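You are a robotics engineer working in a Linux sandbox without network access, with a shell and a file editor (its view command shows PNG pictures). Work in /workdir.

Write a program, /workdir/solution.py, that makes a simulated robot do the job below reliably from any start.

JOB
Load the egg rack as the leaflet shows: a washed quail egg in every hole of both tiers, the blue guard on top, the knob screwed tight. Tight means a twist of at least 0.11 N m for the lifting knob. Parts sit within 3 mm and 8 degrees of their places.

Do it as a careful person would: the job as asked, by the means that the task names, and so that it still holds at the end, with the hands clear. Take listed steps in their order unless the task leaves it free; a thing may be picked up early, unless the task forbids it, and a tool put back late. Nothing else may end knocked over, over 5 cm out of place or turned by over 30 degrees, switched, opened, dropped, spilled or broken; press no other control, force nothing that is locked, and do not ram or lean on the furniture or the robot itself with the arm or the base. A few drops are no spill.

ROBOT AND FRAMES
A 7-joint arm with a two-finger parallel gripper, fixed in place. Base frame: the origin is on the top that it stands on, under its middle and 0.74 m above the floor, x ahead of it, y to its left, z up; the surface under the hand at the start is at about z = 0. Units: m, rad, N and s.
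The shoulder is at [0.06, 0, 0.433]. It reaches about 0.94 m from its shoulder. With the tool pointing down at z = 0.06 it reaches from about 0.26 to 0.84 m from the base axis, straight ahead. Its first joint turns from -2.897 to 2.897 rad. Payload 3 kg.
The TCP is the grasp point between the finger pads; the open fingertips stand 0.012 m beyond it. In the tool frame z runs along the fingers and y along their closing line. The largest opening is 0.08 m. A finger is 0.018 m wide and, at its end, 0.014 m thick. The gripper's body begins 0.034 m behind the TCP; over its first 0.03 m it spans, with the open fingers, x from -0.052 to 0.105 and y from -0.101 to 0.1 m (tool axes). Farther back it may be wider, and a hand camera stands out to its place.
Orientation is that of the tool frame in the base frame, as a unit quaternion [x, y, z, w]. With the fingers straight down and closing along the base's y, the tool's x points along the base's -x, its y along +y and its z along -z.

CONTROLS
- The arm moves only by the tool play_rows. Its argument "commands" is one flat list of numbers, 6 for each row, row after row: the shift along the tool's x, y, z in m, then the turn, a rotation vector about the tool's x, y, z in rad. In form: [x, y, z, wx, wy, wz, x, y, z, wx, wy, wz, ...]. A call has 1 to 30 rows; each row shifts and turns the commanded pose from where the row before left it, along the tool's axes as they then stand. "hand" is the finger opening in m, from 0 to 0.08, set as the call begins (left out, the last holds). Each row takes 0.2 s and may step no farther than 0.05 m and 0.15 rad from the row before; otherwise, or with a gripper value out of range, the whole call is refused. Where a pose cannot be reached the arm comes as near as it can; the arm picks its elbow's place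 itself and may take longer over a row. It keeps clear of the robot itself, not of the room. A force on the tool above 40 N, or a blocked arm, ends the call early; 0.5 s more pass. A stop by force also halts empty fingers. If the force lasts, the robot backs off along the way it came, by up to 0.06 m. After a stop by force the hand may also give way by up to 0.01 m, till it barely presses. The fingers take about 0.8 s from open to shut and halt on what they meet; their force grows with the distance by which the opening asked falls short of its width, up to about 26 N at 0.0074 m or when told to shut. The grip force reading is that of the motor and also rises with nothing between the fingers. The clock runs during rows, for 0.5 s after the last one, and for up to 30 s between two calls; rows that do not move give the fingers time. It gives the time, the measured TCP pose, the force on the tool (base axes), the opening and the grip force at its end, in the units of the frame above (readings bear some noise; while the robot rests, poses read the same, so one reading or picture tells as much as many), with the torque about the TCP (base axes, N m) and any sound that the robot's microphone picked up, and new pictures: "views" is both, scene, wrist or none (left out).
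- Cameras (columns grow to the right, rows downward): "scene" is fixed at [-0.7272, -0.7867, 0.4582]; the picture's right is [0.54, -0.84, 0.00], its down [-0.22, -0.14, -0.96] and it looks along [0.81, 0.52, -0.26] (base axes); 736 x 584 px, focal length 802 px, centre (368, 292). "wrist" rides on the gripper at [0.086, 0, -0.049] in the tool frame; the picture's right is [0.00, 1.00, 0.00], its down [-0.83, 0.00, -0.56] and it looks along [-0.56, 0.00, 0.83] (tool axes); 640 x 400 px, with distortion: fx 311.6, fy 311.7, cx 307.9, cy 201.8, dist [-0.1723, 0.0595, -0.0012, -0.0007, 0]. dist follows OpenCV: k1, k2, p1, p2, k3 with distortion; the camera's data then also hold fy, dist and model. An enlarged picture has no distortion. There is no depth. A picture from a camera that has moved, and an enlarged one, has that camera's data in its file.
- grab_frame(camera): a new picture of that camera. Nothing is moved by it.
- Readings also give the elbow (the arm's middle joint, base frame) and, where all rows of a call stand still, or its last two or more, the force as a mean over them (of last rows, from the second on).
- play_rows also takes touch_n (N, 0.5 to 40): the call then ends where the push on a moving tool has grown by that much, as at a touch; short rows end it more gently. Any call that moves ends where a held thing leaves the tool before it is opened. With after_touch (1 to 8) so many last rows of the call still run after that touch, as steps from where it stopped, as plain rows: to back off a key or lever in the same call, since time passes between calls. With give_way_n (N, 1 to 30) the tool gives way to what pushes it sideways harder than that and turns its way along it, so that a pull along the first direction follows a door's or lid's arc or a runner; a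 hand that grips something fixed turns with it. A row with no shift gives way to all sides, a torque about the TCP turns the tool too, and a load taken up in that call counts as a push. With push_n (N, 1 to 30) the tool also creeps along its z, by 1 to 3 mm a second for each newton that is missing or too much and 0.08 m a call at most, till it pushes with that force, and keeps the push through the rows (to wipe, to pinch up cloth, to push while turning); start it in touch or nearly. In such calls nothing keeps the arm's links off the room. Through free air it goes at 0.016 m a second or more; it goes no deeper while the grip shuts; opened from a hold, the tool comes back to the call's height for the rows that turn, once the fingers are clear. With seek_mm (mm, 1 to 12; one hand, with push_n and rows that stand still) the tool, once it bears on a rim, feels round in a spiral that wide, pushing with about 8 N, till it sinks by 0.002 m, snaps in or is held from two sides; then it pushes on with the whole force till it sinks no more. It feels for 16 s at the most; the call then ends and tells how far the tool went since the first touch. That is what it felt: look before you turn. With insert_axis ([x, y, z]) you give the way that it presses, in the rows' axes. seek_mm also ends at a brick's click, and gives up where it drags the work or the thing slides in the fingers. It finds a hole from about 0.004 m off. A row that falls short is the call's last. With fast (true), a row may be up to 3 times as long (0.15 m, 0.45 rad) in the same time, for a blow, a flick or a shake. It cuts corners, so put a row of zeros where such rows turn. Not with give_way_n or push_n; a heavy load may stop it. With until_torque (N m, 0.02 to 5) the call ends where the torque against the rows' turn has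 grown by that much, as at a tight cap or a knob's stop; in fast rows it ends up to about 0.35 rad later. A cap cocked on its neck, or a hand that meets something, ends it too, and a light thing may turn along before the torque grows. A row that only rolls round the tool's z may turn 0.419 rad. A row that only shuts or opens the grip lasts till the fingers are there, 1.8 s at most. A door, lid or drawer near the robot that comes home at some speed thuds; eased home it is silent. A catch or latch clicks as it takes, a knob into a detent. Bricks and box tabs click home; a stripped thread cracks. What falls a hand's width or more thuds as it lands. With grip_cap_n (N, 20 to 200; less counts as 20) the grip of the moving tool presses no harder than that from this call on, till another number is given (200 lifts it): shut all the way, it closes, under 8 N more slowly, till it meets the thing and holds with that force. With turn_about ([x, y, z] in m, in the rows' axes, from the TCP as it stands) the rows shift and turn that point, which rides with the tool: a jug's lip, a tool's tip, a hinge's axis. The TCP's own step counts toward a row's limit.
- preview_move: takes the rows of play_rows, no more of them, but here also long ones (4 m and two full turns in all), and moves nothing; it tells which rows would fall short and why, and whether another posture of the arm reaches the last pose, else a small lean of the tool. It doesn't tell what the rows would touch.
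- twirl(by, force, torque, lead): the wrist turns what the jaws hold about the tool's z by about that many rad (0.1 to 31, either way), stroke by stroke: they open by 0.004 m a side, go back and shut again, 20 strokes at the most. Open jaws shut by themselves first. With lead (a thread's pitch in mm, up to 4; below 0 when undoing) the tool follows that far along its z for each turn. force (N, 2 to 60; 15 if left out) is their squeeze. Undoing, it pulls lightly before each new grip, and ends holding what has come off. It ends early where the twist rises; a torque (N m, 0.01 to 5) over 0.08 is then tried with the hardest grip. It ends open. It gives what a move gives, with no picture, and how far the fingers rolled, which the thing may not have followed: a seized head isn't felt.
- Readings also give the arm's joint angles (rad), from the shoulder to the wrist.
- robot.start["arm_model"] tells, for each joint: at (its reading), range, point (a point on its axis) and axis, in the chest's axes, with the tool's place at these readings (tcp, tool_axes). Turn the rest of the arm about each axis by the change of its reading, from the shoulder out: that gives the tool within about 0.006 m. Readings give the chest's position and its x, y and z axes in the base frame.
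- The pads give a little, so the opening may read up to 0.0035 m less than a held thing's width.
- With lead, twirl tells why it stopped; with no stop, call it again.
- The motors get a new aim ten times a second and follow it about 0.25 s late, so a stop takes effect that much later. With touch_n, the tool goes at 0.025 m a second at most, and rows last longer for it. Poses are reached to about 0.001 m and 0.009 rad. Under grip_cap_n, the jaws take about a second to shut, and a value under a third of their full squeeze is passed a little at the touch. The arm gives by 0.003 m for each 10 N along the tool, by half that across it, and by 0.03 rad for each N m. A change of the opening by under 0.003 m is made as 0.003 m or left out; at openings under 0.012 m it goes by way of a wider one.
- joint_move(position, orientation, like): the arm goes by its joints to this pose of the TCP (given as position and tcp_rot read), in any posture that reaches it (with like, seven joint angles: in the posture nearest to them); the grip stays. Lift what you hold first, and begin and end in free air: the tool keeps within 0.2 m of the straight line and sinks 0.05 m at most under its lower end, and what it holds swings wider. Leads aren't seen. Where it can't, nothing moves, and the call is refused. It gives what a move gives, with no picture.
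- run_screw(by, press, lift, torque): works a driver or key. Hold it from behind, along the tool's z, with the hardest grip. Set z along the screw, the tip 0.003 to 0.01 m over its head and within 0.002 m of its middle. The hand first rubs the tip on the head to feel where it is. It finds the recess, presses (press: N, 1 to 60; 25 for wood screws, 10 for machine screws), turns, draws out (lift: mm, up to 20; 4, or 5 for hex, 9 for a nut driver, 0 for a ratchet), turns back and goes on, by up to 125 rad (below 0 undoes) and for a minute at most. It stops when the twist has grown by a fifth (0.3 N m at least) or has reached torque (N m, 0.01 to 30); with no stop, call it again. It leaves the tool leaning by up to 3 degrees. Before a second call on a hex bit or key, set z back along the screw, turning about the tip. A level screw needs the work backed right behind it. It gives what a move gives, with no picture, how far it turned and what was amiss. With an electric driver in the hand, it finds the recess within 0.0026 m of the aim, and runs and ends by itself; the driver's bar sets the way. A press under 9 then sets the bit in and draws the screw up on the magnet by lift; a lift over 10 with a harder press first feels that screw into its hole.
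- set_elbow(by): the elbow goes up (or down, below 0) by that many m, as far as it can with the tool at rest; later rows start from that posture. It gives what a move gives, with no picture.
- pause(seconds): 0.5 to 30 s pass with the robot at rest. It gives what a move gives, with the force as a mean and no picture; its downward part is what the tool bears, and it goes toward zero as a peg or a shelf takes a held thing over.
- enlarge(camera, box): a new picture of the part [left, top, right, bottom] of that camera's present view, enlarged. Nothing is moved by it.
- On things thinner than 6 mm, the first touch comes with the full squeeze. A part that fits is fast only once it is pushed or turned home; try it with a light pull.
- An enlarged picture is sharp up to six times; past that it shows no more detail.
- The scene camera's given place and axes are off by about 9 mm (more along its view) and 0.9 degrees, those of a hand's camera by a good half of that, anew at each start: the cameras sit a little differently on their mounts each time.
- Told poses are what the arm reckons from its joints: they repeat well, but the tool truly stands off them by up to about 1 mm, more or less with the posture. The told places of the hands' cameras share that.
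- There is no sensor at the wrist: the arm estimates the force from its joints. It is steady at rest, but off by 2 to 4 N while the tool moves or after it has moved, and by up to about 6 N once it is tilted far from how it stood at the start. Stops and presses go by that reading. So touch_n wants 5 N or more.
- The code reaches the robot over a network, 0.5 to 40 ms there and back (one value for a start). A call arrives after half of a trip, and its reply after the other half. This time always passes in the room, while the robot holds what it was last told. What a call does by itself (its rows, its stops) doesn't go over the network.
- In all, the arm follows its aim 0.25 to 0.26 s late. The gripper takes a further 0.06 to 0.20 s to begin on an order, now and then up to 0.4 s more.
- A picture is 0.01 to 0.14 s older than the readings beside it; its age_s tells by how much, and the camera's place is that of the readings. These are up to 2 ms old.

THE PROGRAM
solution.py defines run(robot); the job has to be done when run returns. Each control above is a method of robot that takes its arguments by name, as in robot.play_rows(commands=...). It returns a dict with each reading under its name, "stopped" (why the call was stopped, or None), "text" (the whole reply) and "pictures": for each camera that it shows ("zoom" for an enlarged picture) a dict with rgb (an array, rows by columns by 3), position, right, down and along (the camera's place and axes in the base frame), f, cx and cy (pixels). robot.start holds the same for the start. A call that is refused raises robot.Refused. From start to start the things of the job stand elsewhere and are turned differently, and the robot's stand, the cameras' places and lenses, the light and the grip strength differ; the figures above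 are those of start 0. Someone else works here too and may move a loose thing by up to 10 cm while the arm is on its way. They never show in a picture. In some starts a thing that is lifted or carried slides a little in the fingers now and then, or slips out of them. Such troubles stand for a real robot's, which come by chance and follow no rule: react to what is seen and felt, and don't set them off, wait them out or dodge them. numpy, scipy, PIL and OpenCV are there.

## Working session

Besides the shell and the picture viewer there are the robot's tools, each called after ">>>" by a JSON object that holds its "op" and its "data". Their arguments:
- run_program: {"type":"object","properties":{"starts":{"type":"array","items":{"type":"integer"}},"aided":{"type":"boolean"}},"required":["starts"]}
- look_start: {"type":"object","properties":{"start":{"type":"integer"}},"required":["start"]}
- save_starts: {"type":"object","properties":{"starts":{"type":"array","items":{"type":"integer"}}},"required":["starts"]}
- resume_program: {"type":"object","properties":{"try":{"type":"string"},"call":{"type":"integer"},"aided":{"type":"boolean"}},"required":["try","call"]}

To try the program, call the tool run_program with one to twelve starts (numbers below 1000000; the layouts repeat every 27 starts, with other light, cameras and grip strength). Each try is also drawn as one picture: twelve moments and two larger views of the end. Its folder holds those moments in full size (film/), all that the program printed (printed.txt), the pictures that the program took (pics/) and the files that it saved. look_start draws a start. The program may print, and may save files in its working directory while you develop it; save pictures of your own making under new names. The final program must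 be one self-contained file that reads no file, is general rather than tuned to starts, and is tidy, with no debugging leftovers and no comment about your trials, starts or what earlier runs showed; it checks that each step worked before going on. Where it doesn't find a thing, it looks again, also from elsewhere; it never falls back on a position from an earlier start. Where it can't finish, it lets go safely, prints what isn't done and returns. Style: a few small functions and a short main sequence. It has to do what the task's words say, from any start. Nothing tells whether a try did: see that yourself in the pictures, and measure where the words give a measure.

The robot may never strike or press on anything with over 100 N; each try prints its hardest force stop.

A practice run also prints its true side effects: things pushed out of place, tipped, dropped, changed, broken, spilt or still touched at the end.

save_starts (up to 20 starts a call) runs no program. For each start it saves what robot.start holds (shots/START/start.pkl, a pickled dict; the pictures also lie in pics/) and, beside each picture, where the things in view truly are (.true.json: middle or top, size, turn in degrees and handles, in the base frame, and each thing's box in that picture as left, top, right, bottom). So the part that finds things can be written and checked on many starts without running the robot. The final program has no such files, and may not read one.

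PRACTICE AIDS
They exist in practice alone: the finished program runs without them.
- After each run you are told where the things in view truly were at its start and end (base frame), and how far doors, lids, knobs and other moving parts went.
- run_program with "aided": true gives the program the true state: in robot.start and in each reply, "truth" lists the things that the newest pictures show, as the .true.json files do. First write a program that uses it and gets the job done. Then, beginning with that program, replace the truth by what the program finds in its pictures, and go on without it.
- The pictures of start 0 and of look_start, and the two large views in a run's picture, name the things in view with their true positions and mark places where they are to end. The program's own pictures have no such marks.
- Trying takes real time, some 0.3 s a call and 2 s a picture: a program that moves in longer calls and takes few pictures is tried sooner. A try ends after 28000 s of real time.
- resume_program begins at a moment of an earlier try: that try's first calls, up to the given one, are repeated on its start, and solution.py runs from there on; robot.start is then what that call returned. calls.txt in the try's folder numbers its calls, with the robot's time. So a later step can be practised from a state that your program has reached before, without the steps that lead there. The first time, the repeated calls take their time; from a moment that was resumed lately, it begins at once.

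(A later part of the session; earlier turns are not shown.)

```bash
cd /workdir && sed -n 900,1290p solution.py
```

```text
    if len(poses) < count:
        raise Lost("can't find the " + shape.name)
    return [Thing(shape, pose) for pose in poses]


class Bench:
    """The robot, with what it knows of the things round it."""

    def __init__(self, robot):
        self.robot, self.arm = robot, Arm(robot)
        picture = robot.start["pictures"]["wrist"]
        axes = Rotation.from_matrix(np.column_stack([picture[k] for k in ("right", "down", "along")]))
        self.mount = inv(self.arm.pose) @ frame(picture["position"], axes.as_rotvec())      # the camera on the tool
        self.lens = View(picture, self.arm.pose, self.arm.opening, self.mount)
        self.wanted = [GUARD, TIER, TIER, SPACER, KNOB] + [EGG] * 12
        self.scenery = []                       # the tray, the egg board, the leaflet and the wall
        self.loose, self.stocked = [], False
        self.rack, self.mounted = None, []      # the poses of mounted parts are in the rack's frame
        self.held = None                        # and that of a held part in the tool's
        self.taken_from, self.post_yaw = None, 0.0
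        self.turned = 0.0                       # how far the knob has been screwed
        self.attempt = 0                        # later attempts at a step leave more of its way to chance

    def planner(self, opening=None, without=None):
        things = [thing for thing in [self.rack, *self.loose, *self.scenery] if thing and thing is not without]
        load = self.held and self.held.bulk()
        return Planner(self.arm, things, opening or self.arm.opening, load, 0.3 * min(self.attempt, 5))

    def aside(self, most):
        """An angle by which later attempts look from elsewhere."""
        return CHANCE.uniform(-most, most) * (self.attempt > 0)

    def travel(self, posture):
        route = self.planner().route(posture)
        if not route:
            self.check(self.arm.rise())
            route = self.planner().route(posture)
        if not route:
            raise Trouble("there is no clear way for the arm")
        for joints in route:
            self.check(self.arm.swing(joints))

    def check(self, stopped):
        if stopped:
            raise Trouble("the arm was stopped: " + stopped)

    def picture(self, thing=None, margin=0.0, masked=True):
        """A view from where the hand is: the whole one, or enlarged round a thing."""
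        self.arm.rest()
        if thing is None:
            picture = self.robot.grab_frame(camera="wrist")["pictures"]["wrist"]
        else:
            camera = self.arm.pose @ self.mount
            points = apply(thing.pose, thing.shape.outline(apply(inv(thing.pose), camera[:3, 3]))[:, 0])
            pixels = self.lens.pixels(points[:, None] + polar(margin, YAWS[::4]), camera).reshape(-1, 2)
            size = np.array(self.lens.free.shape[::-1])
            low, high = np.clip(pixels.min(0) - 6, 0, size - size // 6), np.clip(pixels.max(0) + 6, 0, size)
            box = np.r_[low, np.maximum(high, low + size // 6)].astype(int).tolist()
            picture = self.robot.enlarge(camera="wrist", box=box)["pictures"]["zoom"]
        view = View(picture, self.arm.pose, self.arm.opening, self.mount)
        if self.held and masked:
            bulk = self.held.bulk()
            view.hide(apply(self.arm.pose, bulk[:, None, :3] + (bulk[:, 3, None, None] + 0.002)
                            * np.vstack([np.eye(3), -np.eye(3)])).reshape(-1, 3))
        return view

    def face(self, point, distances, turns, ray=(0, 0, 1)):
        """Go where the camera has the point on a ray, with the tool turned in one of these ways."""
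        rays = RAYS_PAST_DISC if self.held and self.held.shape.period else np.array([ray])
        spots = [apply(self.mount, distance * ray / np.linalg.norm(ray)) for distance in distances for ray in rays]
        tools = np.array([shifted(turn, point - apply(turn, spot)) for spot in spots for turn in turns])
        costs, postures = self.planner().rate(tools[:, None])
        costs += 0.1 * np.repeat(np.arange(len(spots)), len(turns))
        costs[tools[:, 2, 3] < (TRAVEL_HEIGHT if self.held else 0)] = np.inf
        if np.isfinite(costs.min()):
            self.travel(postures[costs.argmin()])
        return np.isfinite(costs.min())

    def views_round(self, thing, height, stations, margin=0.012):
        """Enlarged views of a thing, each from about one station: bearing, lean (degrees) and distance."""
        point = apply(thing.pose, height * UP)
        outward = np.arctan2(*(point[:2] - SHOULDER)[::-1]) + self.aside(25) * DEG
        for bearing, lean, distance in stations:
            turns = [attitude(outward + (bearing + off) * DEG, (lean + more) * DEG)
                     for off in (-25, 0, 25) for more in (-8, 8)]
            if self.face(point, (distance, distance + 0.05, distance + 0.1), turns):
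                yield self.picture(thing, margin)

    def fan(self):
        """Views of the whole top, from high above."""
        self.check(self.arm.move(shifted(self.arm.pose, (0.42 - self.arm.pose[2, 3]) * UP)))
        for azimuth in (np.array([80, 40, 0, -40, -80]) + self.aside(20)) * DEG * np.copysign(1, self.arm.pose[1, 3]):
            goal = shifted(attitude(azimuth, 15 * DEG), polar(0.33, azimuth, 0.5) + np.r_[SHOULDER, 0])
            self.travel(self.arm.inverse(goal[None], np.array([[azimuth, 0, 0, 2.2, 0, 1.2, 0]]), 20)[0][0])
            yield self.picture()

    def overview(self, point):
        """A whole view from above a point."""
        outward = np.arctan2(*(point[:2] - SHOULDER)[::-1]) + self.aside(40) * DEG
        turns = [attitude(outward + off * DEG, lean * DEG) for off in (-25, 0, 25) for lean in (8, 20)]
        self.face(np.r_[point[:2], 0.02], (0.44, 0.52), turns, (0, -0.18, 1))
        return self.picture()

    def look_down(self, point):
        """Hold the camera right over a point."""
        outward = np.arctan2(*(point[:2] - SHOULDER)[::-1]) + self.aside(40) * DEG
        self.face(point, (0.24, 0.29), [attitude(outward + off * DEG, 34 * DEG) for off in (-30, 0, 30)])

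    def get_bearings(self):
        """Find the rack, the tray and the leaflet, and check the camera's mount by views of one tier."""
        views = list(self.fan())
        guard, = find(GUARD, views, WORK_MIDDLE, WORK_SPAN, 0.003)
        tiers = find(TIER, views, guard.pose[:2, 3], 0.3, count=2, besides=[guard])
        self.rack, = find(rack_shape([]), views, guard.pose[:2, 3], 0.4, besides=[guard, *tiers], yaws=[0])
        between = (tiers[0].pose[:3, 3] + tiers[1].pose[:3, 3]) / 2
        tray, = find(TRAY, views, between, 0.16, 0.004, yaws=np.arange(0, np.pi, 2 * DEG))
        if apply(inv(tray.pose), between)[0] > 0:
            tray.pose = tray.pose @ frame(turn=np.pi * UP)
        middle, span = self.rack.pose[:3, 3], 0.25 + 0.04 * self.attempt
        yaws = yaw_of(tray.pose) + np.arange(-24, 25, 2) * DEG
        leaflet, = find(LEAFLET, views, middle + 0.25 * tray.pose[:3, 0], span - 0.03, 0.005, yaws=yaws)
        board, = find(BOARD, views, middle + 0.8 * (middle - tray.pose[:3, 3]), span, 0.004, yaws=yaws)
        wall = Thing(WALL, upright(leaflet.pose[:2, 3], 0.0, yaw_of(board.pose)))
        self.scenery, self.loose = [tray, board, leaflet, wall], [guard, *tiers]
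        self.refit_scenery(views)
        tiers.sort(key=lambda thing: abs(np.linalg.norm(thing.pose[:2, 3] - SHOULDER) - 0.45))
        tier = tiers[self.attempt % 2]
        close = list(self.views_round(tier, 0.003, ((-90, 40, 0.17), (-40, 0, 0.25), (0, 40, 0.28),
                                                    (40, 0, 0.18), (90, 40, 0.19), (170, 5, 0.19))))
        self.mount = self.mount @ mount_error_from(tier, close, views)
        for view in views:
            view.camera = view.tool @ self.mount
        self.refit_scenery(views)
        self.spot_rack(views)

    def spot_rack(self, views):
        rack, discs = self.rack, [thing for thing in self.loose if thing.shape.period]
        rack.pose = find(rack.shape, views, rack.pose[:3, 3], 0.14, besides=discs, yaws=[yaw_of(rack.pose)])[0].pose

    def refit_scenery(self, views):
        for thing in self.scenery[:3]:
            thing.pose = fit(thing.shape, thing.pose, views, windows=(0.02, 0.012, 0.008, 0.005))[0]

    def take_stock(self):
        """Find all the parts that are still to go on. What is missing from the tray is sought all round it."""
        tray, board, _, wall = (thing.pose for thing in self.scenery)
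        views = [self.overview(pose[:3, 3]) for pose in (tray, self.rack.pose, board)]
        barred, found = [(apply(wall, (20, 0, 0))[:2], 20), (STAND.mean(0), 0.22)], []
        for shape, count in Counter(self.wanted).items():
            besides = [thing for thing in [self.rack, *found] if not (shape.tilts and thing.shape.period)]
            if shape is EGG:
                found += find(shape, views, board[:3, 3], 0.2, count=count, besides=besides)
                continue
            try:
                found += find(shape, views, tray[:3, 3], 0.2, count=count, besides=besides, taken=barred)
            except Lost:
                views += self.fan()
                found += find(shape, views, tray[:3, 3], 0.45, count=count, besides=besides, taken=barred)
        for thing in (thing for thing in found if thing.shape is not EGG):
            thing.pose[2, 3] = self.ground(thing, found)
            thing.pose = fit(thing.shape, thing.pose, views, windows=(0.007, 0.005, 0.004, 0.003))[0]
        self.loose, self.stocked = found, True

    def ground(self, part, others):
        """The height of what a part lies on: the top, the tray, or a disc."""
        on_tray = np.all(abs(apply(inv(self.scenery[0].pose), part.pose[:3, 3])[:2]) < TRAY_SIZE / 2)
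        on_disc = any(disc.shape.period and 0 < apart(disc.pose, part.pose) < disc.shape.radius for disc in others)
        return TRAY_TOP * on_tray + DISC_TOP * on_disc

    def measure_rack(self):
        """Find the rack, and measure its place and the turn of its hexagon from several sides."""
        rack = self.rack
        self.spot_rack([self.overview(rack.pose[:3, 3])])
        stations = [(bearing, 0, 0.17) for bearing in (-70, 0, 70, 125, -125, 180)]
        views = list(islice(self.views_round(rack, 0.1, stations), 3))
        if len(views) < 2:
            raise Trouble("can't get a view of the rack")
        pose = fit(rack.shape, find(rack.shape, views, rack.pose[:3, 3], 0.02, 0.001,
                                    yaws=[yaw_of(rack.pose)])[0].pose, views)[0]
        pose = scan(rack.shape, [pose @ frame(turn=yaw * UP) for yaw in np.arange(-30, 30) * DEG], views, 0.0001)
        rack.pose, match = fit(rack.shape, pose, views, windows=(0.0007, 0.0005, 0.0003, 0.0003))
        if match < FAIR_MATCH:
            raise Trouble("can't make out the rack's post")
        self.post_yaw = yaw_of(rack.pose)

    def check_rack(self):
        """Measure the rack from where the hand is. If it has moved far, it is sought anew."""
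        if self.sight(self.rack) > 0.004:
            self.measure_rack()
            raise Trouble("the rack is not where it was")

    def sight(self, thing):
        """Measure a thing that stands in front of the camera. Gives how far it is from where it was thought."""
        view, shape, was = self.picture(thing, 0.025), thing.shape, thing.middle()
        spot, guesses = np.r_[was[:2], shape.underside(thing.pose)], [thing.pose]
        for pose in search(shape, [view], was, 0.014, 0.001, 1, [yaw_of(thing.pose)] if thing is self.rack else None):
            spot[:2], turn = pose[:2, 3], wrapped(yaw_of(pose) - yaw_of(thing.pose), shape.period or 1e-9)
            guesses.append(nudged(thing.pose, np.r_[spot[:2] - was[:2], 0, turn * UP]))
        ways = LEVEL[:2] if thing is self.rack and not self.mounted else LEVEL
        pose, match = best_of(fit(shape, scan(shape, round_about(guess, 0.006), [view], 0.0005), [view], ways)
                              for guess in guesses)
        if shape.tilts:
            pose, match = best_of([(pose, match + 0.05), any_way_up(shape, spot, view)])
        elif shape in (TIER, GUARD) and match < 0.75:
            pose, match = best_of([(pose, match + 0.05), propped_up(shape, pose, view)])
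        elif thing is self.rack and self.mounted and match < 0.75:
            turned = scan(shape, [pose @ frame(turn=yaw * DEG * UP) for yaw in range(-30, 30, 2)], [view], 0.0007)
            pose, match = best_of([(pose, match + 0.02), fit(shape, turned, [view])])
        if match < (0.6 if shape.tilts else FAIR_MATCH):
            return np.inf
        if thing.skin:
            pose = best_of([(pose, SAME_SPECKLES), follow_speckles(thing.skin, view, pose)])[0]
        elif shape is EGG:
            thing.skin = skin_of(view, pose)
        thing.pose = pose
        return np.linalg.norm(thing.middle() - was)

    def measure_held(self):
        """See how the part lies in the fingers: it may have slid along the pads, or swung round them."""
        shape, guess = self.held.shape, self.arm.pose @ self.held.pose
        view = self.picture(Thing(shape, guess), 0.014, masked=False)
        along, across = view.tool[:3, [0, 2]].T, view.tool[:3, 1]
        ways = np.vstack([np.c_[0.003 * along, 0 * along], np.r_[0, 0, 0, 0.02 * across]])
        ways = ANY_WAY if shape.period else ways[:2] if shape is EGG else ways
        near = scan(shape, round_about(guess, 0.004, along), [view], 0.0003)
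        far = scan(shape, [shifted(view.tool @ frame(PAD, (0, swing * DEG, 0)) @ frame(-PAD) @ self.held.pose,
                                   slide * UP + drift * np.cross(across, UP))
                           for swing in ([0] if shape is EGG else range(-18, 19, 3))
                           for slide in np.arange(-0.016, 0.004, 0.0015)
                           for drift in np.arange(-0.008, 0.009, 0.002)], [view], 0.0005)
        near, far = fit(shape, near, [view], ways, FINE[2:]), fit(shape, far, [view], ways)
        pose, match = near if near[1] > far[1] - 0.02 else far
        if match < FAIR_MATCH:
            raise Trouble("can't make out the " + shape.name + " in the hand")
        self.held.pose = inv(view.tool) @ pose

    def seek_on_post(self, shape, low):
        """The pose of a part that is on the post, at this height or above it; None if there is none."""
        heights = np.arange(low - 0.001, STUD_TOP + 0.002, 0.0015)
        poses = [self.rack.pose @ frame(z * UP, yaw * UP) for z in heights
                 for yaw in np.arange(0, shape.period or 1e-6, 4 * DEG)]
        stations = [(bearing, 0, 0.2) for bearing in (-60, 60, 0, 125, -125, 180)]
        views = list(islice(self.views_round(self.rack, heights.mean(), stations, 0.03), 2))
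        if len(views) == 2:
            pose, match = fit(shape, scan(shape, poses, views, 0.0007), views, ANY_WAY, (0.003, 0.003) + FINE)
            return pose if match > 0.6 and pose[2, 3] > low - 0.003 else None

    def in_slot(self, slot):
        return next((part for part in self.mounted if np.linalg.norm(part.pose[:3, 3] - slot) < 0.01), None)

    def mount_part(self, part):
        self.wanted.remove(part.shape)
        if part.shape.period:
            self.rack.pose = upright(self.rack.pose[:2, 3], 0.0, self.post_yaw)
        self.mounted.append(Thing(part.shape, inv(self.rack.pose) @ part.pose, part.skin))
        self.rack.shape = rack_shape(self.mounted)

    def unmount(self, part):
        self.wanted.append(part.shape)
        self.mounted.remove(part)
        self.rack.shape = rack_shape(self.mounted)

    def inspect(self, part):
        """The pose in which the camera finds a mounted part, from here or from elsewhere; None if it doesn't."""
        thing, views = Thing(part.shape, self.rack.pose @ part.pose), []
        others = self.views_round(thing, 0.0, [(0, 22, 0.2), (-90, 15, 0.2), (90, 15, 0.2)])
        for view in chain([self.picture(thing, 0.01)], others):
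            pose, match = fit(thing.shape, scan(thing.shape, round_about(thing.pose, 0.003), [view], 0.0005), [view])
            if match > FAIR_MATCH and apart(pose, thing.pose) < 0.005:
                if not part.skin:
                    return pose
                pose, score = follow_speckles(part.skin, view, pose)
                if score > SAME_SPECKLES and angle_between(pose, thing.pose) < 12 * DEG:
                    return pose
                views.append(view)
        return rolled_egg(part.skin, views, thing.pose) if len(views) > 1 else None
# ---------------------------------------------------------------- handling

KNOB_TWIST = 0.25           # N m; well over what counts as tight, as the reading is rough
THREAD_LENGTH = 0.0053      # the knob meets its thread this far above its seat,
THREAD_TURN = 38.1          # and is tight after about this much of a turn
STROKE = 2.0
ATTEMPTS = 10


def grasp_on(shape, turn, lean, offset=0.0):
    """The tool's pose for gripping a part, in the part's frame."""
    tool = attitude(turn, lean)
    pads = polar(offset, turn, shape.tips + 0.009 * (np.cos(lean) + abs(np.sin(lean))))
    return shifted(tool, pads - apply(tool, PAD))


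def raised_for(part, grasp):
    """How far the hand has to stay above its grasp of a leaning part, lest a fingertip touch what that rests on."""
    tips = np.array(list(product(*finger_boxes(part.shape.opening)[0].T)))
    lowest = apply(part.pose @ grasp, np.vstack([tips, tips * [1, -1, 1]]))[:, 2].min()
    floor = part.middle()[2] - 0.0072 if part.shape is EGG else part.shape.underside(part.pose) + 0.0025
    return max(0.0, floor - lowest)


def endwise(grip):
    """Whether the fingers are on the two ends of a part that lies on its side."""
    return abs(grip[1, 2]) > 0.7


def misfit(shape, grip, opening):
    """How far the fingers' opening is from what it would read with the part between them."""
    return abs(opening - shape.height - 0.001) - 0.002 if endwise(grip) else abs(opening - shape.width + 0.001)


def overturn(shape, grip):
    """By how much the hand falls short of holding a toppled part upright, when it leans as far as it may."""
    lean = np.pi if endwise(grip) else np.arctan2(grip[0, 2], -grip[2, 2])
    return np.clip(lean, -20 * DEG, 45 * DEG) - lean if shape.tilts else 0.0


def awkward(part):
    """Whether the part in the hand has to be taken anew before it can go on."""
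    if part.shape is KNOB:
        return part.pose[2, 2] > -np.cos(7 * DEG) or abs(part.pose[0, 3]) > 0.003
    return abs(overturn(part.shape, part.pose)) > 10 * DEG


def backed(tool, distance):
    return tool @ frame((0, 0, -distance))


def picking_way(part, grasp):
    """In along the fingers, up, and out from under the arm's plate."""
    tool = shifted(part.pose @ grasp, raised_for(part, grasp) * UP)
    away = np.r_[part.pose[:2, 3] - np.clip(part.pose[:2, 3], *STAND), 0]
    gap = np.linalg.norm(away) + 1e-9
    out = away / gap * max(0, part.shape.radius + 0.03 - gap)
    return [backed(tool, 0.08), backed(tool, 0.02), tool,
            shifted(tool, 0.04 * UP), shifted(tool, 0.04 * UP + out), shifted(tool, 0.08 * UP + out)]


def rate_picking(bench, part, grasps):
    costs, postures = bench.planner(part.shape.opening, part).rate([picking_way(part, grasp) for grasp in grasps])
    raised = np.array([raised_for(part, grasp) for grasp in grasps])
    return np.where(raised < 0.008, costs + 150 * raised, np.inf), postures


def placing_way(shape, place, grip):
    """Down from over the post, and back along the fingers."""
    seat = place @ inv(grip)
    above = shifted(seat, ((0.135 if shape is EGG else STUD_TOP + 0.025) - place[2, 3]) * UP)
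    if shape is not EGG and tilt_of(seat) < 20 * DEG:       # the palm stops short of the stud
        seat[2, 3] = max(seat[2, 3], STUD_TOP - 0.029)
    return [above, (above + seat) / 2, seat, backed(seat, 0.015), backed(seat, 0.045)] + [above] * (shape is EGG)


def places_for(bench, shape, slot):
    """The poses in which a part may go into a slot of the rack."""
    turns = bench.post_yaw + np.arange(6) * SIXTH if shape.period else YAWS
    return [frame(apply(bench.rack.pose, slot), turn * UP) for turn in turns]


def rate_placing(bench, shape, slot, grip, without=None):
    ways = [placing_way(shape, place, grip) for place in places_for(bench, shape, slot)]
    return bench.planner(shape.width + 0.006, without).rate(ways)


def choose_grasp(bench, parts, slot, leans):
    """The part, and the way to take it, that is clearest where it lies and, if that can be had, at the rack."""
    best, shape = (np.inf,), parts[0].shape
    turns = np.arange(12) * 30 * DEG if shape.period else YAWS[::2 if shape is EGG else 1]
    for lean, offset in product(np.array(leans) * DEG, [0] if shape is EGG else [0, 0.004, -0.004]):
        dislike = (2 * abs(lean - leans[0] * DEG) + 150 * abs(offset)) * (10 if shape is KNOB else 1)
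        if dislike > best[0]:
            continue
        grasps = [grasp_on(shape, turn, lean, offset) for turn in turns]
        placing = [min(20, *rate_placing(bench, shape, slot, inv(grasp), parts[0])[0]) + dislike + extra
                   for grasp, extra in zip(grasps[:2 if shape.period else 1], (0, 0.3))]
        for part in (part for part in parts if min(placing) < best[0]):
            costs, postures = rate_picking(bench, part, grasps)
            costs += np.resize(placing, len(turns))
            k = costs.argmin()
            if costs[k] < best[0]:
                best = (costs[k], part, grasps[k], postures[k])
    if len(best) == 1:
        raise Lost("there is no clear way to take the " + shape.name)
    return best[1:]


def choose_rescue(bench, part):
    """The way to take a toppled part from which the hand can turn it most nearly upright; failing that, its ends."""
    heading, grasps = np.arctan2(-part.pose[0, 1], part.pose[1, 1]), []
    for turn, lean in product(YAWS[::9 if tilt_of(part.pose) > 1 else 2], range(-20, 40, 5)):
        grasp = inv(part.pose) @ attitude(heading + turn, lean * DEG)
        waist = part.shape.height / 2 if endwise(inv(grasp)) else part.shape.height - 0.008
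```

```bash
cd /workdir && sed -n 1290,1660p solution.py
```

```text
        waist = part.shape.height / 2 if endwise(inv(grasp)) else part.shape.height - 0.008
        grasps.append(shifted(grasp, waist * UP - apply(grasp, PAD)))
    costs, postures = rate_picking(bench, part, grasps)
    k = np.argmin(costs + [10 * abs(overturn(part.shape, inv(grasp))) for grasp in grasps])
    if not np.isfinite(costs[k]):
        raise Lost("there is no clear way to take the toppled " + part.shape.name)
    return part, grasps[k], postures[k]


def pick(bench, parts, slot, leans):
    arm, shape = bench.arm, parts[0].shape
    toppled = shape.tilts and parts[0].pose[2, 2] < 0.5
    part, grasp, posture = choose_rescue(bench, parts[0]) if toppled else choose_grasp(bench, parts, slot, leans)
    bench.travel(posture)
    axis = part.pose[:3, 2]
    if bench.sight(part) > 0.02:
        raise Lost("the " + shape.name + " is not where it was")
    if axis @ part.pose[:3, 2] < np.cos(7 * DEG):
        raise Trouble("the " + shape.name + " lies another way than was thought")
    way = picking_way(part, grasp)
    if not arm.reaches(way):
        raise Trouble("the " + shape.name + " is out of reach")
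    bench.check(arm.move(backed(way[2], 0.055), backed(way[2], 0.03), step=0.015, hand=shape.opening))
    if arm.move(way[2], step=0.005, touch_n=10) or np.linalg.norm((arm.pose - way[2])[:3, 3]) > 0.004:
        arm.move(way[1], way[0], step=0.015)
        raise Lost("the fingers don't get round the " + shape.name)
    grip = inv(arm.pose) @ part.pose
    grip[1, 3] -= apply(grip, shape.height / 2 * UP)[1]
    arm.grip(0.0, grip_cap_n=20 if shape is EGG else 200)
    if misfit(shape, grip, arm.opening) > 0.003:
        arm.grip(max(shape.opening, arm.opening + 0.006))
        arm.move(way[1], way[0], step=0.015)
        raise Lost("the fingers missed the " + shape.name)
    if part in bench.loose:
        bench.loose.remove(part)
        bench.taken_from = np.r_[part.middle()[:2], shape.underside(part.pose)]
    bench.held = Thing(shape, grip, part.skin)
    bench.check(arm.move(*way[3:], step=0.015))


def bring(bench, slot):
    """Carry the held part over its slot, and measure it and the rack there. Gives its place."""
    arm, shape = bench.arm, bench.held.shape
    costs, postures = rate_placing(bench, shape, slot, bench.held.pose)
    k = costs.argmin()
    if not np.isfinite(costs[k]):
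        set_down(bench)
        raise Trouble("there is no clear way to put the " + shape.name + " on")
    if shape is TIER:
        above = arm.forward(postures[k][None])[0][0]
        bench.face(apply(bench.rack.pose, 0.12 * UP), (0.17, 0.2, 0.24), [shifted(above, -above[:3, 3])])
    else:
        bench.travel(postures[k])
    try:
        bench.check_rack()
    except Trouble:
        if not bench.mounted and room_for_rack(bench).any():
            set_down(bench)
            make_room(bench)
        raise
    if shape is TIER:
        bench.travel(postures[k])
    bench.measure_held()
    if awkward(bench.held):
        raise Trouble("the " + shape.name + " has slid in the fingers")
    return places_for(bench, shape, slot)[k]


def lower(bench, place):
    """Set the held part down in its place. Where it can be pressed home, it has to be felt to bear."""
    arm, shape = bench.arm, bench.held.shape
    above, _, seat, *_ = placing_way(shape, place, bench.held.pose)
    home = place @ inv(bench.held.pose)
    near = shifted(home, (0.008 if shape is EGG else STUD_TOP + 0.008 - place[2, 3]) * UP)
    bench.check(arm.move(above, step=0.01) or arm.move(near, step=0.015))
    press = 0.0005 if shape is EGG or seat[2, 3] > home[2, 3] + 0.001 else 0.0045
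    for _ in range(1 if shape is EGG else 2):
        arm.move(shifted(seat, -press * UP), step=0.004, touch_n=8)
        if shape is KNOB and arm.pose[2, 3] > seat[2, 3] + 0.003:
            arm.note(bench.robot.play_rows(commands=[0.0] * 30, push_n=8, seek_mm=2))
        if -0.003 < arm.pose[2, 3] - seat[2, 3] < (0.0015 if shape is EGG and bench.attempt < 2 else 0.003):
            return
    arm.move(shifted(arm.pose, (above[2, 3] - arm.pose[2, 3]) * UP), step=0.008)
    raise Trouble("the " + shape.name + " does not come to rest in its place")


def screwing_way(rack, turn):
    """Down to the knob, and round with it."""
    start = shifted(attitude(turn, 0), apply(rack.pose, (KNOB_SEAT + 0.027) * UP))
    return [backed(start, 0.07)] + [start @ frame(turn=angle * UP) for angle in np.linspace(0, STROKE, 6)]


def stroke(bench, start, angle, **until):
    """Turn the knob, pressing on it so that its thread takes and the rack stays. Tells whether it resisted."""
    arm, pressed = bench.arm, backed(start, -0.003)
    end = pressed @ frame(THREAD_LENGTH * angle / THREAD_TURN * UP, angle * UP)
    arm.grip(0.0, grip_cap_n=20)
    if abs(arm.opening - KNOB.width) > 0.004:
        arm.grip(KNOB.opening)
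        raise Lost("the fingers missed the knob")
    stopped = arm.move(pressed, end, aim=start, **until)
    bench.turned += wrapped(yaw_of(start) - yaw_of(arm.pose))
    arm.grip(KNOB.opening)
    if stopped and "torque grew" in stopped:
        return True
    bench.check(stopped or arm.move(start, aim=end))
    return False


def strokes(bench, turn, angles, **until):
    """Go down to the knob, turn it by these angles, and see how far the rack went along. Tells whether it resisted."""
    arm, yaw = bench.arm, yaw_of(bench.rack.pose)
    above, start, *_ = screwing_way(bench.rack, turn)
    try:
        bench.check(arm.move(above, hand=KNOB.opening) or arm.move(start, step=0.005, touch_n=10))
        resisted = any(stroke(bench, start, angle, **until) for angle in angles)
    finally:
        arm.move(above, step=0.01)
    bench.check_rack()
    bench.turned -= wrapped(yaw - yaw_of(bench.rack.pose), SIXTH)
    return resisted


def screw(bench):
    """Turn the knob down its thread, till it is felt to be tight and seen to be down."""
    ways = [screwing_way(bench.rack, turn) for turn in YAWS]
    costs, postures = bench.planner(KNOB.opening).rate(ways, POSTURES + SWIVELLED)
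    k = costs.argmin()
    if not np.isfinite(costs[k]):
        raise Trouble("there is no clear way to turn the knob")
    bench.travel(postures[k])
    bench.check_rack()
    for _ in range(8):
        left = THREAD_TURN - bench.turned
        if left > 0.2:
            count = int(left / STROKE) + 1
            strokes(bench, YAWS[k], [left / count] * min(count, 5))
        elif strokes(bench, YAWS[k], [0.5], until_torque=KNOB_TWIST):
            pose = bench.seek_on_post(KNOB, KNOB_SEAT)
            if pose is None or pose[2, 3] > KNOB_SEAT + 0.002:
                raise Trouble("the knob is not seen to be down")
            return
    raise Trouble("the knob does not get tight")


def let_go(bench, place):
    arm, part = bench.arm, bench.held
    way = placing_way(part.shape, place, inv(arm.pose) @ place)
    arm.grip(part.shape.opening)
    bench.held = None
    bench.mount_part(Thing(part.shape, place, part.skin))
    bench.check(arm.move(way[3], step=0.005) or arm.move(*way[4:]))


def confirm(bench, part):
    """Check that a part sits in its place, and give its pose. One that doesn't is wanted again."""
    pose = bench.inspect(part)
    if pose is None:
        with suppress(Trouble):
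            bench.measure_rack()
        pose = bench.inspect(part)
    if pose is None:
        bench.unmount(part)
        raise Lost("can't see the " + part.shape.name + " in its place")
    return pose


def take_out(bench, egg, pose, leans):
    """Lift an egg out of its hole again."""
    bench.unmount(egg)
    try:
        pick(bench, [Thing(EGG, pose, egg.skin)], egg.pose[:3, 3], (*leans, -10, -25))
    finally:
        if not bench.held:
            bench.mount_part(Thing(EGG, bench.rack.pose @ egg.pose, egg.skin))


def free_spots(bench, shape):
    """Spots of the tray with room for a part, the handiest first."""
    tray = bench.scenery[0]
    grid = apply(tray.pose, [(x, y, TRAY_TOP) for x, y in product(np.arange(-0.08, 0.09, 0.02), repeat=2)])
    room = ball_gaps(grid[:, None], shape.radius, np.vstack([thing.bulk() for thing in [tray, *bench.loose]]))
    handy = np.minimum(room, 0.04) - 0.1 * abs(np.linalg.norm(grid[:, :2] - SHOULDER, axis=1) - 0.4)
    return [grid[k] for k in np.argsort(-handy) if room[k] > 0.005]


def set_down(bench):
    """Stand an egg back where it came from, and another held part on the tray, as nearly upright as may be."""
    arm, shape, grip = bench.arm, bench.held.shape, bench.held.pose
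    spots = (free_spots(bench, shape)[:6] if shape is not EGG else []) or [bench.taken_from]
    tip = (attitude(0, 0) if endwise(grip) else inv(grip) @ frame(turn=(0, overturn(shape, grip), 0))) @ grip
    places = list(product(spots, YAWS[::2]))
    ways = [picking_way(Thing(shape, shape.resting(spot, frame(turn=yaw * UP) @ tip)), inv(grip))[::-1]
            for spot, yaw in places]
    costs, postures = bench.planner(shape.opening).rate(ways)
    k = costs.argmin()
    if not np.isfinite(costs[k]):
        raise Trouble("there is no clear way to set the " + shape.name + " down")
    bench.travel(postures[k])
    bench.check(arm.move(*ways[k][1:3], step=0.015))
    arm.move(shifted(ways[k][3], -0.001 * UP), step=0.004, touch_n=8)
    arm.grip(shape.opening)
    bench.loose.append(Thing(shape, frame(places[k][0], places[k][1] * UP), bench.held.skin))
    bench.held = None
    bench.check(arm.move(*ways[k][4:], step=0.015))


def room_for_rack(bench):
    """A short shift that gives the rack room toward the arm and the leaflet, and keeps off the other things."""
    tray, board, leaflet, _ = bench.scenery
    others = [thing.bulk()[:, :3] for thing in [*bench.loose, leaflet]]
    others += [apply(thing.pose, thing.shape.outline(None)[:, 0]) for thing in (tray, board)]
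    lengths = np.r_[0, 0.015:0.11:0.01][:, None]
    shifts = polar(lengths, YAWS)
    spots = bench.rack.pose[:3, 3] + shifts
    gaps = np.linalg.norm(spots[:, :, None, :2] - np.vstack(others)[:, :2], axis=3).min(2)
    reach = np.linalg.norm(spots[..., :2] - SHOULDER, axis=2)
    lack = np.maximum(0, 0.305 - reach) + np.maximum(0, apply(inv(leaflet.pose), spots)[..., 0] + 0.13)
    costs = 2 * lack + np.maximum(0, 0.325 - reach) + 0.2 * lengths + 1.2 * np.maximum(0, lengths - 0.035)
    costs[np.minimum.accumulate(gaps) < min(0.08, gaps[0, 0])] = np.inf
    return shifts.reshape(-1, 3)[costs.argmin()] * (lack[0, 0] > 0)


def make_room(bench):
    """Move the rack a little, if it stands where the arm can't work over it."""
    bench.measure_rack()
    arm, rack, shift = bench.arm, bench.rack, room_for_rack(bench)
    if not shift.any():
        return
    goal = shifted(rack.pose, shift)
    grasps = [rack.pose @ grasp_on(rack.shape, turn * SIXTH, 45 * DEG) for turn in range(6)]
    ways = [[backed(grasp, 0.08), grasp, shifted(grasp, 0.005 * UP), shifted(grasp, 0.005 * UP + shift),
             shifted(grasp, shift), backed(shifted(grasp, shift), 0.05)] for grasp in grasps]
    costs, postures = bench.planner(0.035, without=rack).rate(ways)
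    way = ways[costs.argmin()]
    if not np.isfinite(costs.min()):
        raise Trouble("there is no clear way to take the rack")
    bench.travel(postures[costs.argmin()])
    if bench.sight(rack) > 0.003:
        raise Trouble("the rack is not where it was")
    stopped = arm.move(backed(way[1], 0.03), step=0.015, hand=0.035) or arm.move(way[1], step=0.005, touch_n=10)
    if not stopped:
        arm.grip(0.0, grip_cap_n=200)
        if abs(arm.opening - rack.shape.width) < 0.003 and not arm.move(*way[2:4], step=0.005):
            arm.move(way[4], step=0.002)
            rack.pose = goal
        arm.grip(0.035)
    bench.check(arm.move(backed(arm.pose, 0.08), step=0.015))
    bench.measure_rack()
    if apart(rack.pose, goal) > 0.012:
        raise Trouble("the rack has not come along")


def fetch(bench, shape, slot, leans):
    """Have a part of this shape in the hand, in a grip that will do."""
    if bench.held and bench.attempt in (3, 6):
        set_down(bench)
    for _ in range(3):
        if not bench.held:
            if not bench.stocked:
                bench.take_stock()
            pick(bench, [part for part in bench.loose if part.shape is shape], slot, leans)
        if not awkward(bench.held):
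            return
        set_down(bench)
    raise Trouble("can't get a good grip of the " + shape.name)


def check_post(bench, shape, slot, leans):
    """A missing part may have fallen onto the post: there it stays if it is home, or else is taken up again."""
    pose = bench.seek_on_post(shape, slot[2])
    if pose is None:
        return
    place = min(places_for(bench, shape, slot), key=lambda place: abs(place - pose).max())
    if np.linalg.norm((pose - place)[:3, 3]) < 0.002:
        bench.mount_part(Thing(shape, place))
    else:
        pick(bench, [Thing(shape, pose)], slot, leans)


def put_on(bench, shape, slot, leans):
    """Bring a part to its slot of the rack. The hand leans by one of these angles (degrees), at best the first."""
    if bench.attempt and not (bench.stocked or bench.held or bench.in_slot(slot) or shape is EGG):
        check_post(bench, shape, slot, leans)
    if not bench.in_slot(slot):
        fetch(bench, shape, slot, leans)
        place = bring(bench, slot)
        lower(bench, place)
        let_go(bench, place)
    return confirm(bench, bench.in_slot(slot))


def stand_egg(bench, slot, leans, limit):
    """Have an egg in a hole, askew by no more than the limit (degrees); later attempts allow a little more."""
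    if bench.in_slot(slot):
        bench.look_down(apply(bench.rack.pose, slot[2] * UP))
    pose = put_on(bench, EGG, slot, leans)
    if tilt_of(pose) > (limit + 0.5 * bench.attempt) * DEG:
        take_out(bench, bench.in_slot(slot), pose, leans)
        raise Trouble("the egg stood askew")


def recover(bench, trouble):
    """Note what a trouble means: a part may have left the fingers, or not be where it was."""
    arm = bench.arm
    arm.rest()
    dropped = bench.held and misfit(bench.held.shape, bench.held.pose, arm.opening) > 0.006
    if dropped:
        bench.held = None
    if dropped or isinstance(trouble, Lost):
        bench.stocked = False
    if not bench.held and arm.opening < 0.03:
        arm.grip(0.035)


def persist(bench, step, *arguments):
    """Do a step, and try again where it doesn't work."""
    for bench.attempt in range(ATTEMPTS):
        try:
            return step(bench, *arguments)
        except (Trouble, bench.robot.Refused) as trouble:
            recover(bench, trouble)
            reason = str(trouble)
    raise Trouble(reason)


def fill_tier(bench, level, leans):
    """Stand an egg in each hole, the nearest first. A second round rights any that has been shaken askew."""
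    outward = np.arctan2(*(bench.rack.pose[:2, 3] - SHOULDER)[::-1])
    holes = round((outward - yaw_of(bench.rack.pose)) / SIXTH) + np.array([3, 4, 2, 5, 1, 0])
    for limit, slot in product((3.5, 4.5), polar(HOLE_CIRCLE, holes * SIXTH, level + EGG_IN_TIER)):
        persist(bench, stand_egg, slot, leans, limit)


def stand_back(bench):
    """Put down what the hand still holds, and take the hand out of the way."""
    if bench.held:
        set_down(bench)
    if bench.rack:
        bench.overview(bench.rack.pose[:3, 3])


def run(robot):
    bench = Bench(robot)
    try:
        persist(bench, Bench.get_bearings)
        persist(bench, Bench.take_stock)
        persist(bench, make_room)
        persist(bench, put_on, TIER, LOWER_SEAT * UP, (45, 0))
        fill_tier(bench, LOWER_SEAT, (10, 20, 30, 45))
        persist(bench, put_on, SPACER, SPACER_SEAT * UP, (45, 15, 0))
        persist(bench, put_on, TIER, UPPER_SEAT * UP, (45, 0))
        fill_tier(bench, UPPER_SEAT, (0, 10, 20, 30, 45))
        persist(bench, put_on, GUARD, GUARD_SEAT * UP, (0,))
        persist(bench, put_on, KNOB, (KNOB_SEAT + THREAD_LENGTH) * UP, (0, 40))
        persist(bench, screw)
        print("The rack is loaded and its knob is tight.")
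    except Trouble as trouble:
        missing = [f"put on {count} x {shape.name}" for shape, count in Counter(bench.wanted).items()]
        print(f"Not finished: {trouble}. Still to do:", ", ".join([*missing, "screw the knob tight."]))
    try:
        persist(bench, stand_back)
    except Trouble as trouble:
        print(f"The hand is not clear: {trouble}.")
```

```bash
cd /workdir && for f in src/[a-f]_*.py; do echo "== $f"; head -n 3 $f | cut -c1-70 | cat -A | cut -c1-80; echo ...; tail -n 3 $f | cat -A | cut -c1-80; done
```

```text
== src/a_head.py
"""Load the egg rack: tier, six eggs, spacer, tier, six eggs, guard, k$
$
Lengths are in m, angles in rad, poses are 4x4 matrices. A thing's fra$
...
    return (angle + period / 2) % period - period / 2$
$
$
== src/b_shapes.py
# ---------------------------------------------------------------- the$
# An outline is an array of short strokes, (n, 2, 3), as seen from the$
$
...
    return np.sort([np.multiply(box, (1, side, 1)) for box in boxes for side in 
$
$
== src/c_vision.py
# ---------------------------------------------------------------- see$
$
class View:$
...
    return frame(x[:3], x[3:6])$
$
$
== src/d_arm.py
# ---------------------------------------------------------------- the$
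$
SHOULDER = np.array([0.06, 0.0])$
...
                return (other + way[::-1] if turn % 2 else way + other[::-1])[1:
        return []$
$
== src/e_cell.py
# ---------------------------------------------------------------- kno$
$
WORK_MIDDLE, WORK_SPAN = np.array([0.38, 0.05]), 0.62$
...
                    return pose$
                views.append(view)$
        return rolled_egg(part.skin, views, thing.pose) if len(views) > 1 else N
== src/f_job.py
# ---------------------------------------------------------------- han$
$
KNOB_TWIST = 0.25           # N m; well over what counts as tight, as $
...
        persist(bench, stand_back)$
    except Trouble as trouble:$
        print(f"The hand is not clear: {trouble}.")$
```

```bash
cd /workdir && printf '\n' >> src/d_arm.py && printf '\n\n' >> src/e_cell.py && ./build.sh final && python3 dev/lint.py; grep -n -B3 '^# ------' solution.py | cut -c1-70; cp solution.py dev/final_b.py; cp -r src src_030; md5sum solution.py
```

```text
1656 solution.py
unused local pads_outline eye 246
unused local outline_scores score 560
31-    """A part is not where it was thought to be."""
32-
33-
34:# ---------------------------------------------------------------- 
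--
86-    return (angle + period / 2) % period - period / 2
87-
88-
89:# ---------------------------------------------------------------- 
--
343-    return np.sort([np.multiply(box, (1, side, 1)) for box in boxe
344-
345-
346:# ----------------------------------------------------------------
--
634-    return frame(x[:3], x[3:6])
635-
636-
637:# ----------------------------------------------------------------
--
889-        return []
890-
891-
892:# ----------------------------------------------------------------
--
1176-        return rolled_egg(part.skin, views, thing.pose) if len(vi
1177-
1178-
1179:# ---------------------------------------------------------------
d9e270b6fe09b78f1a6cb029458e5931  solution.py
```

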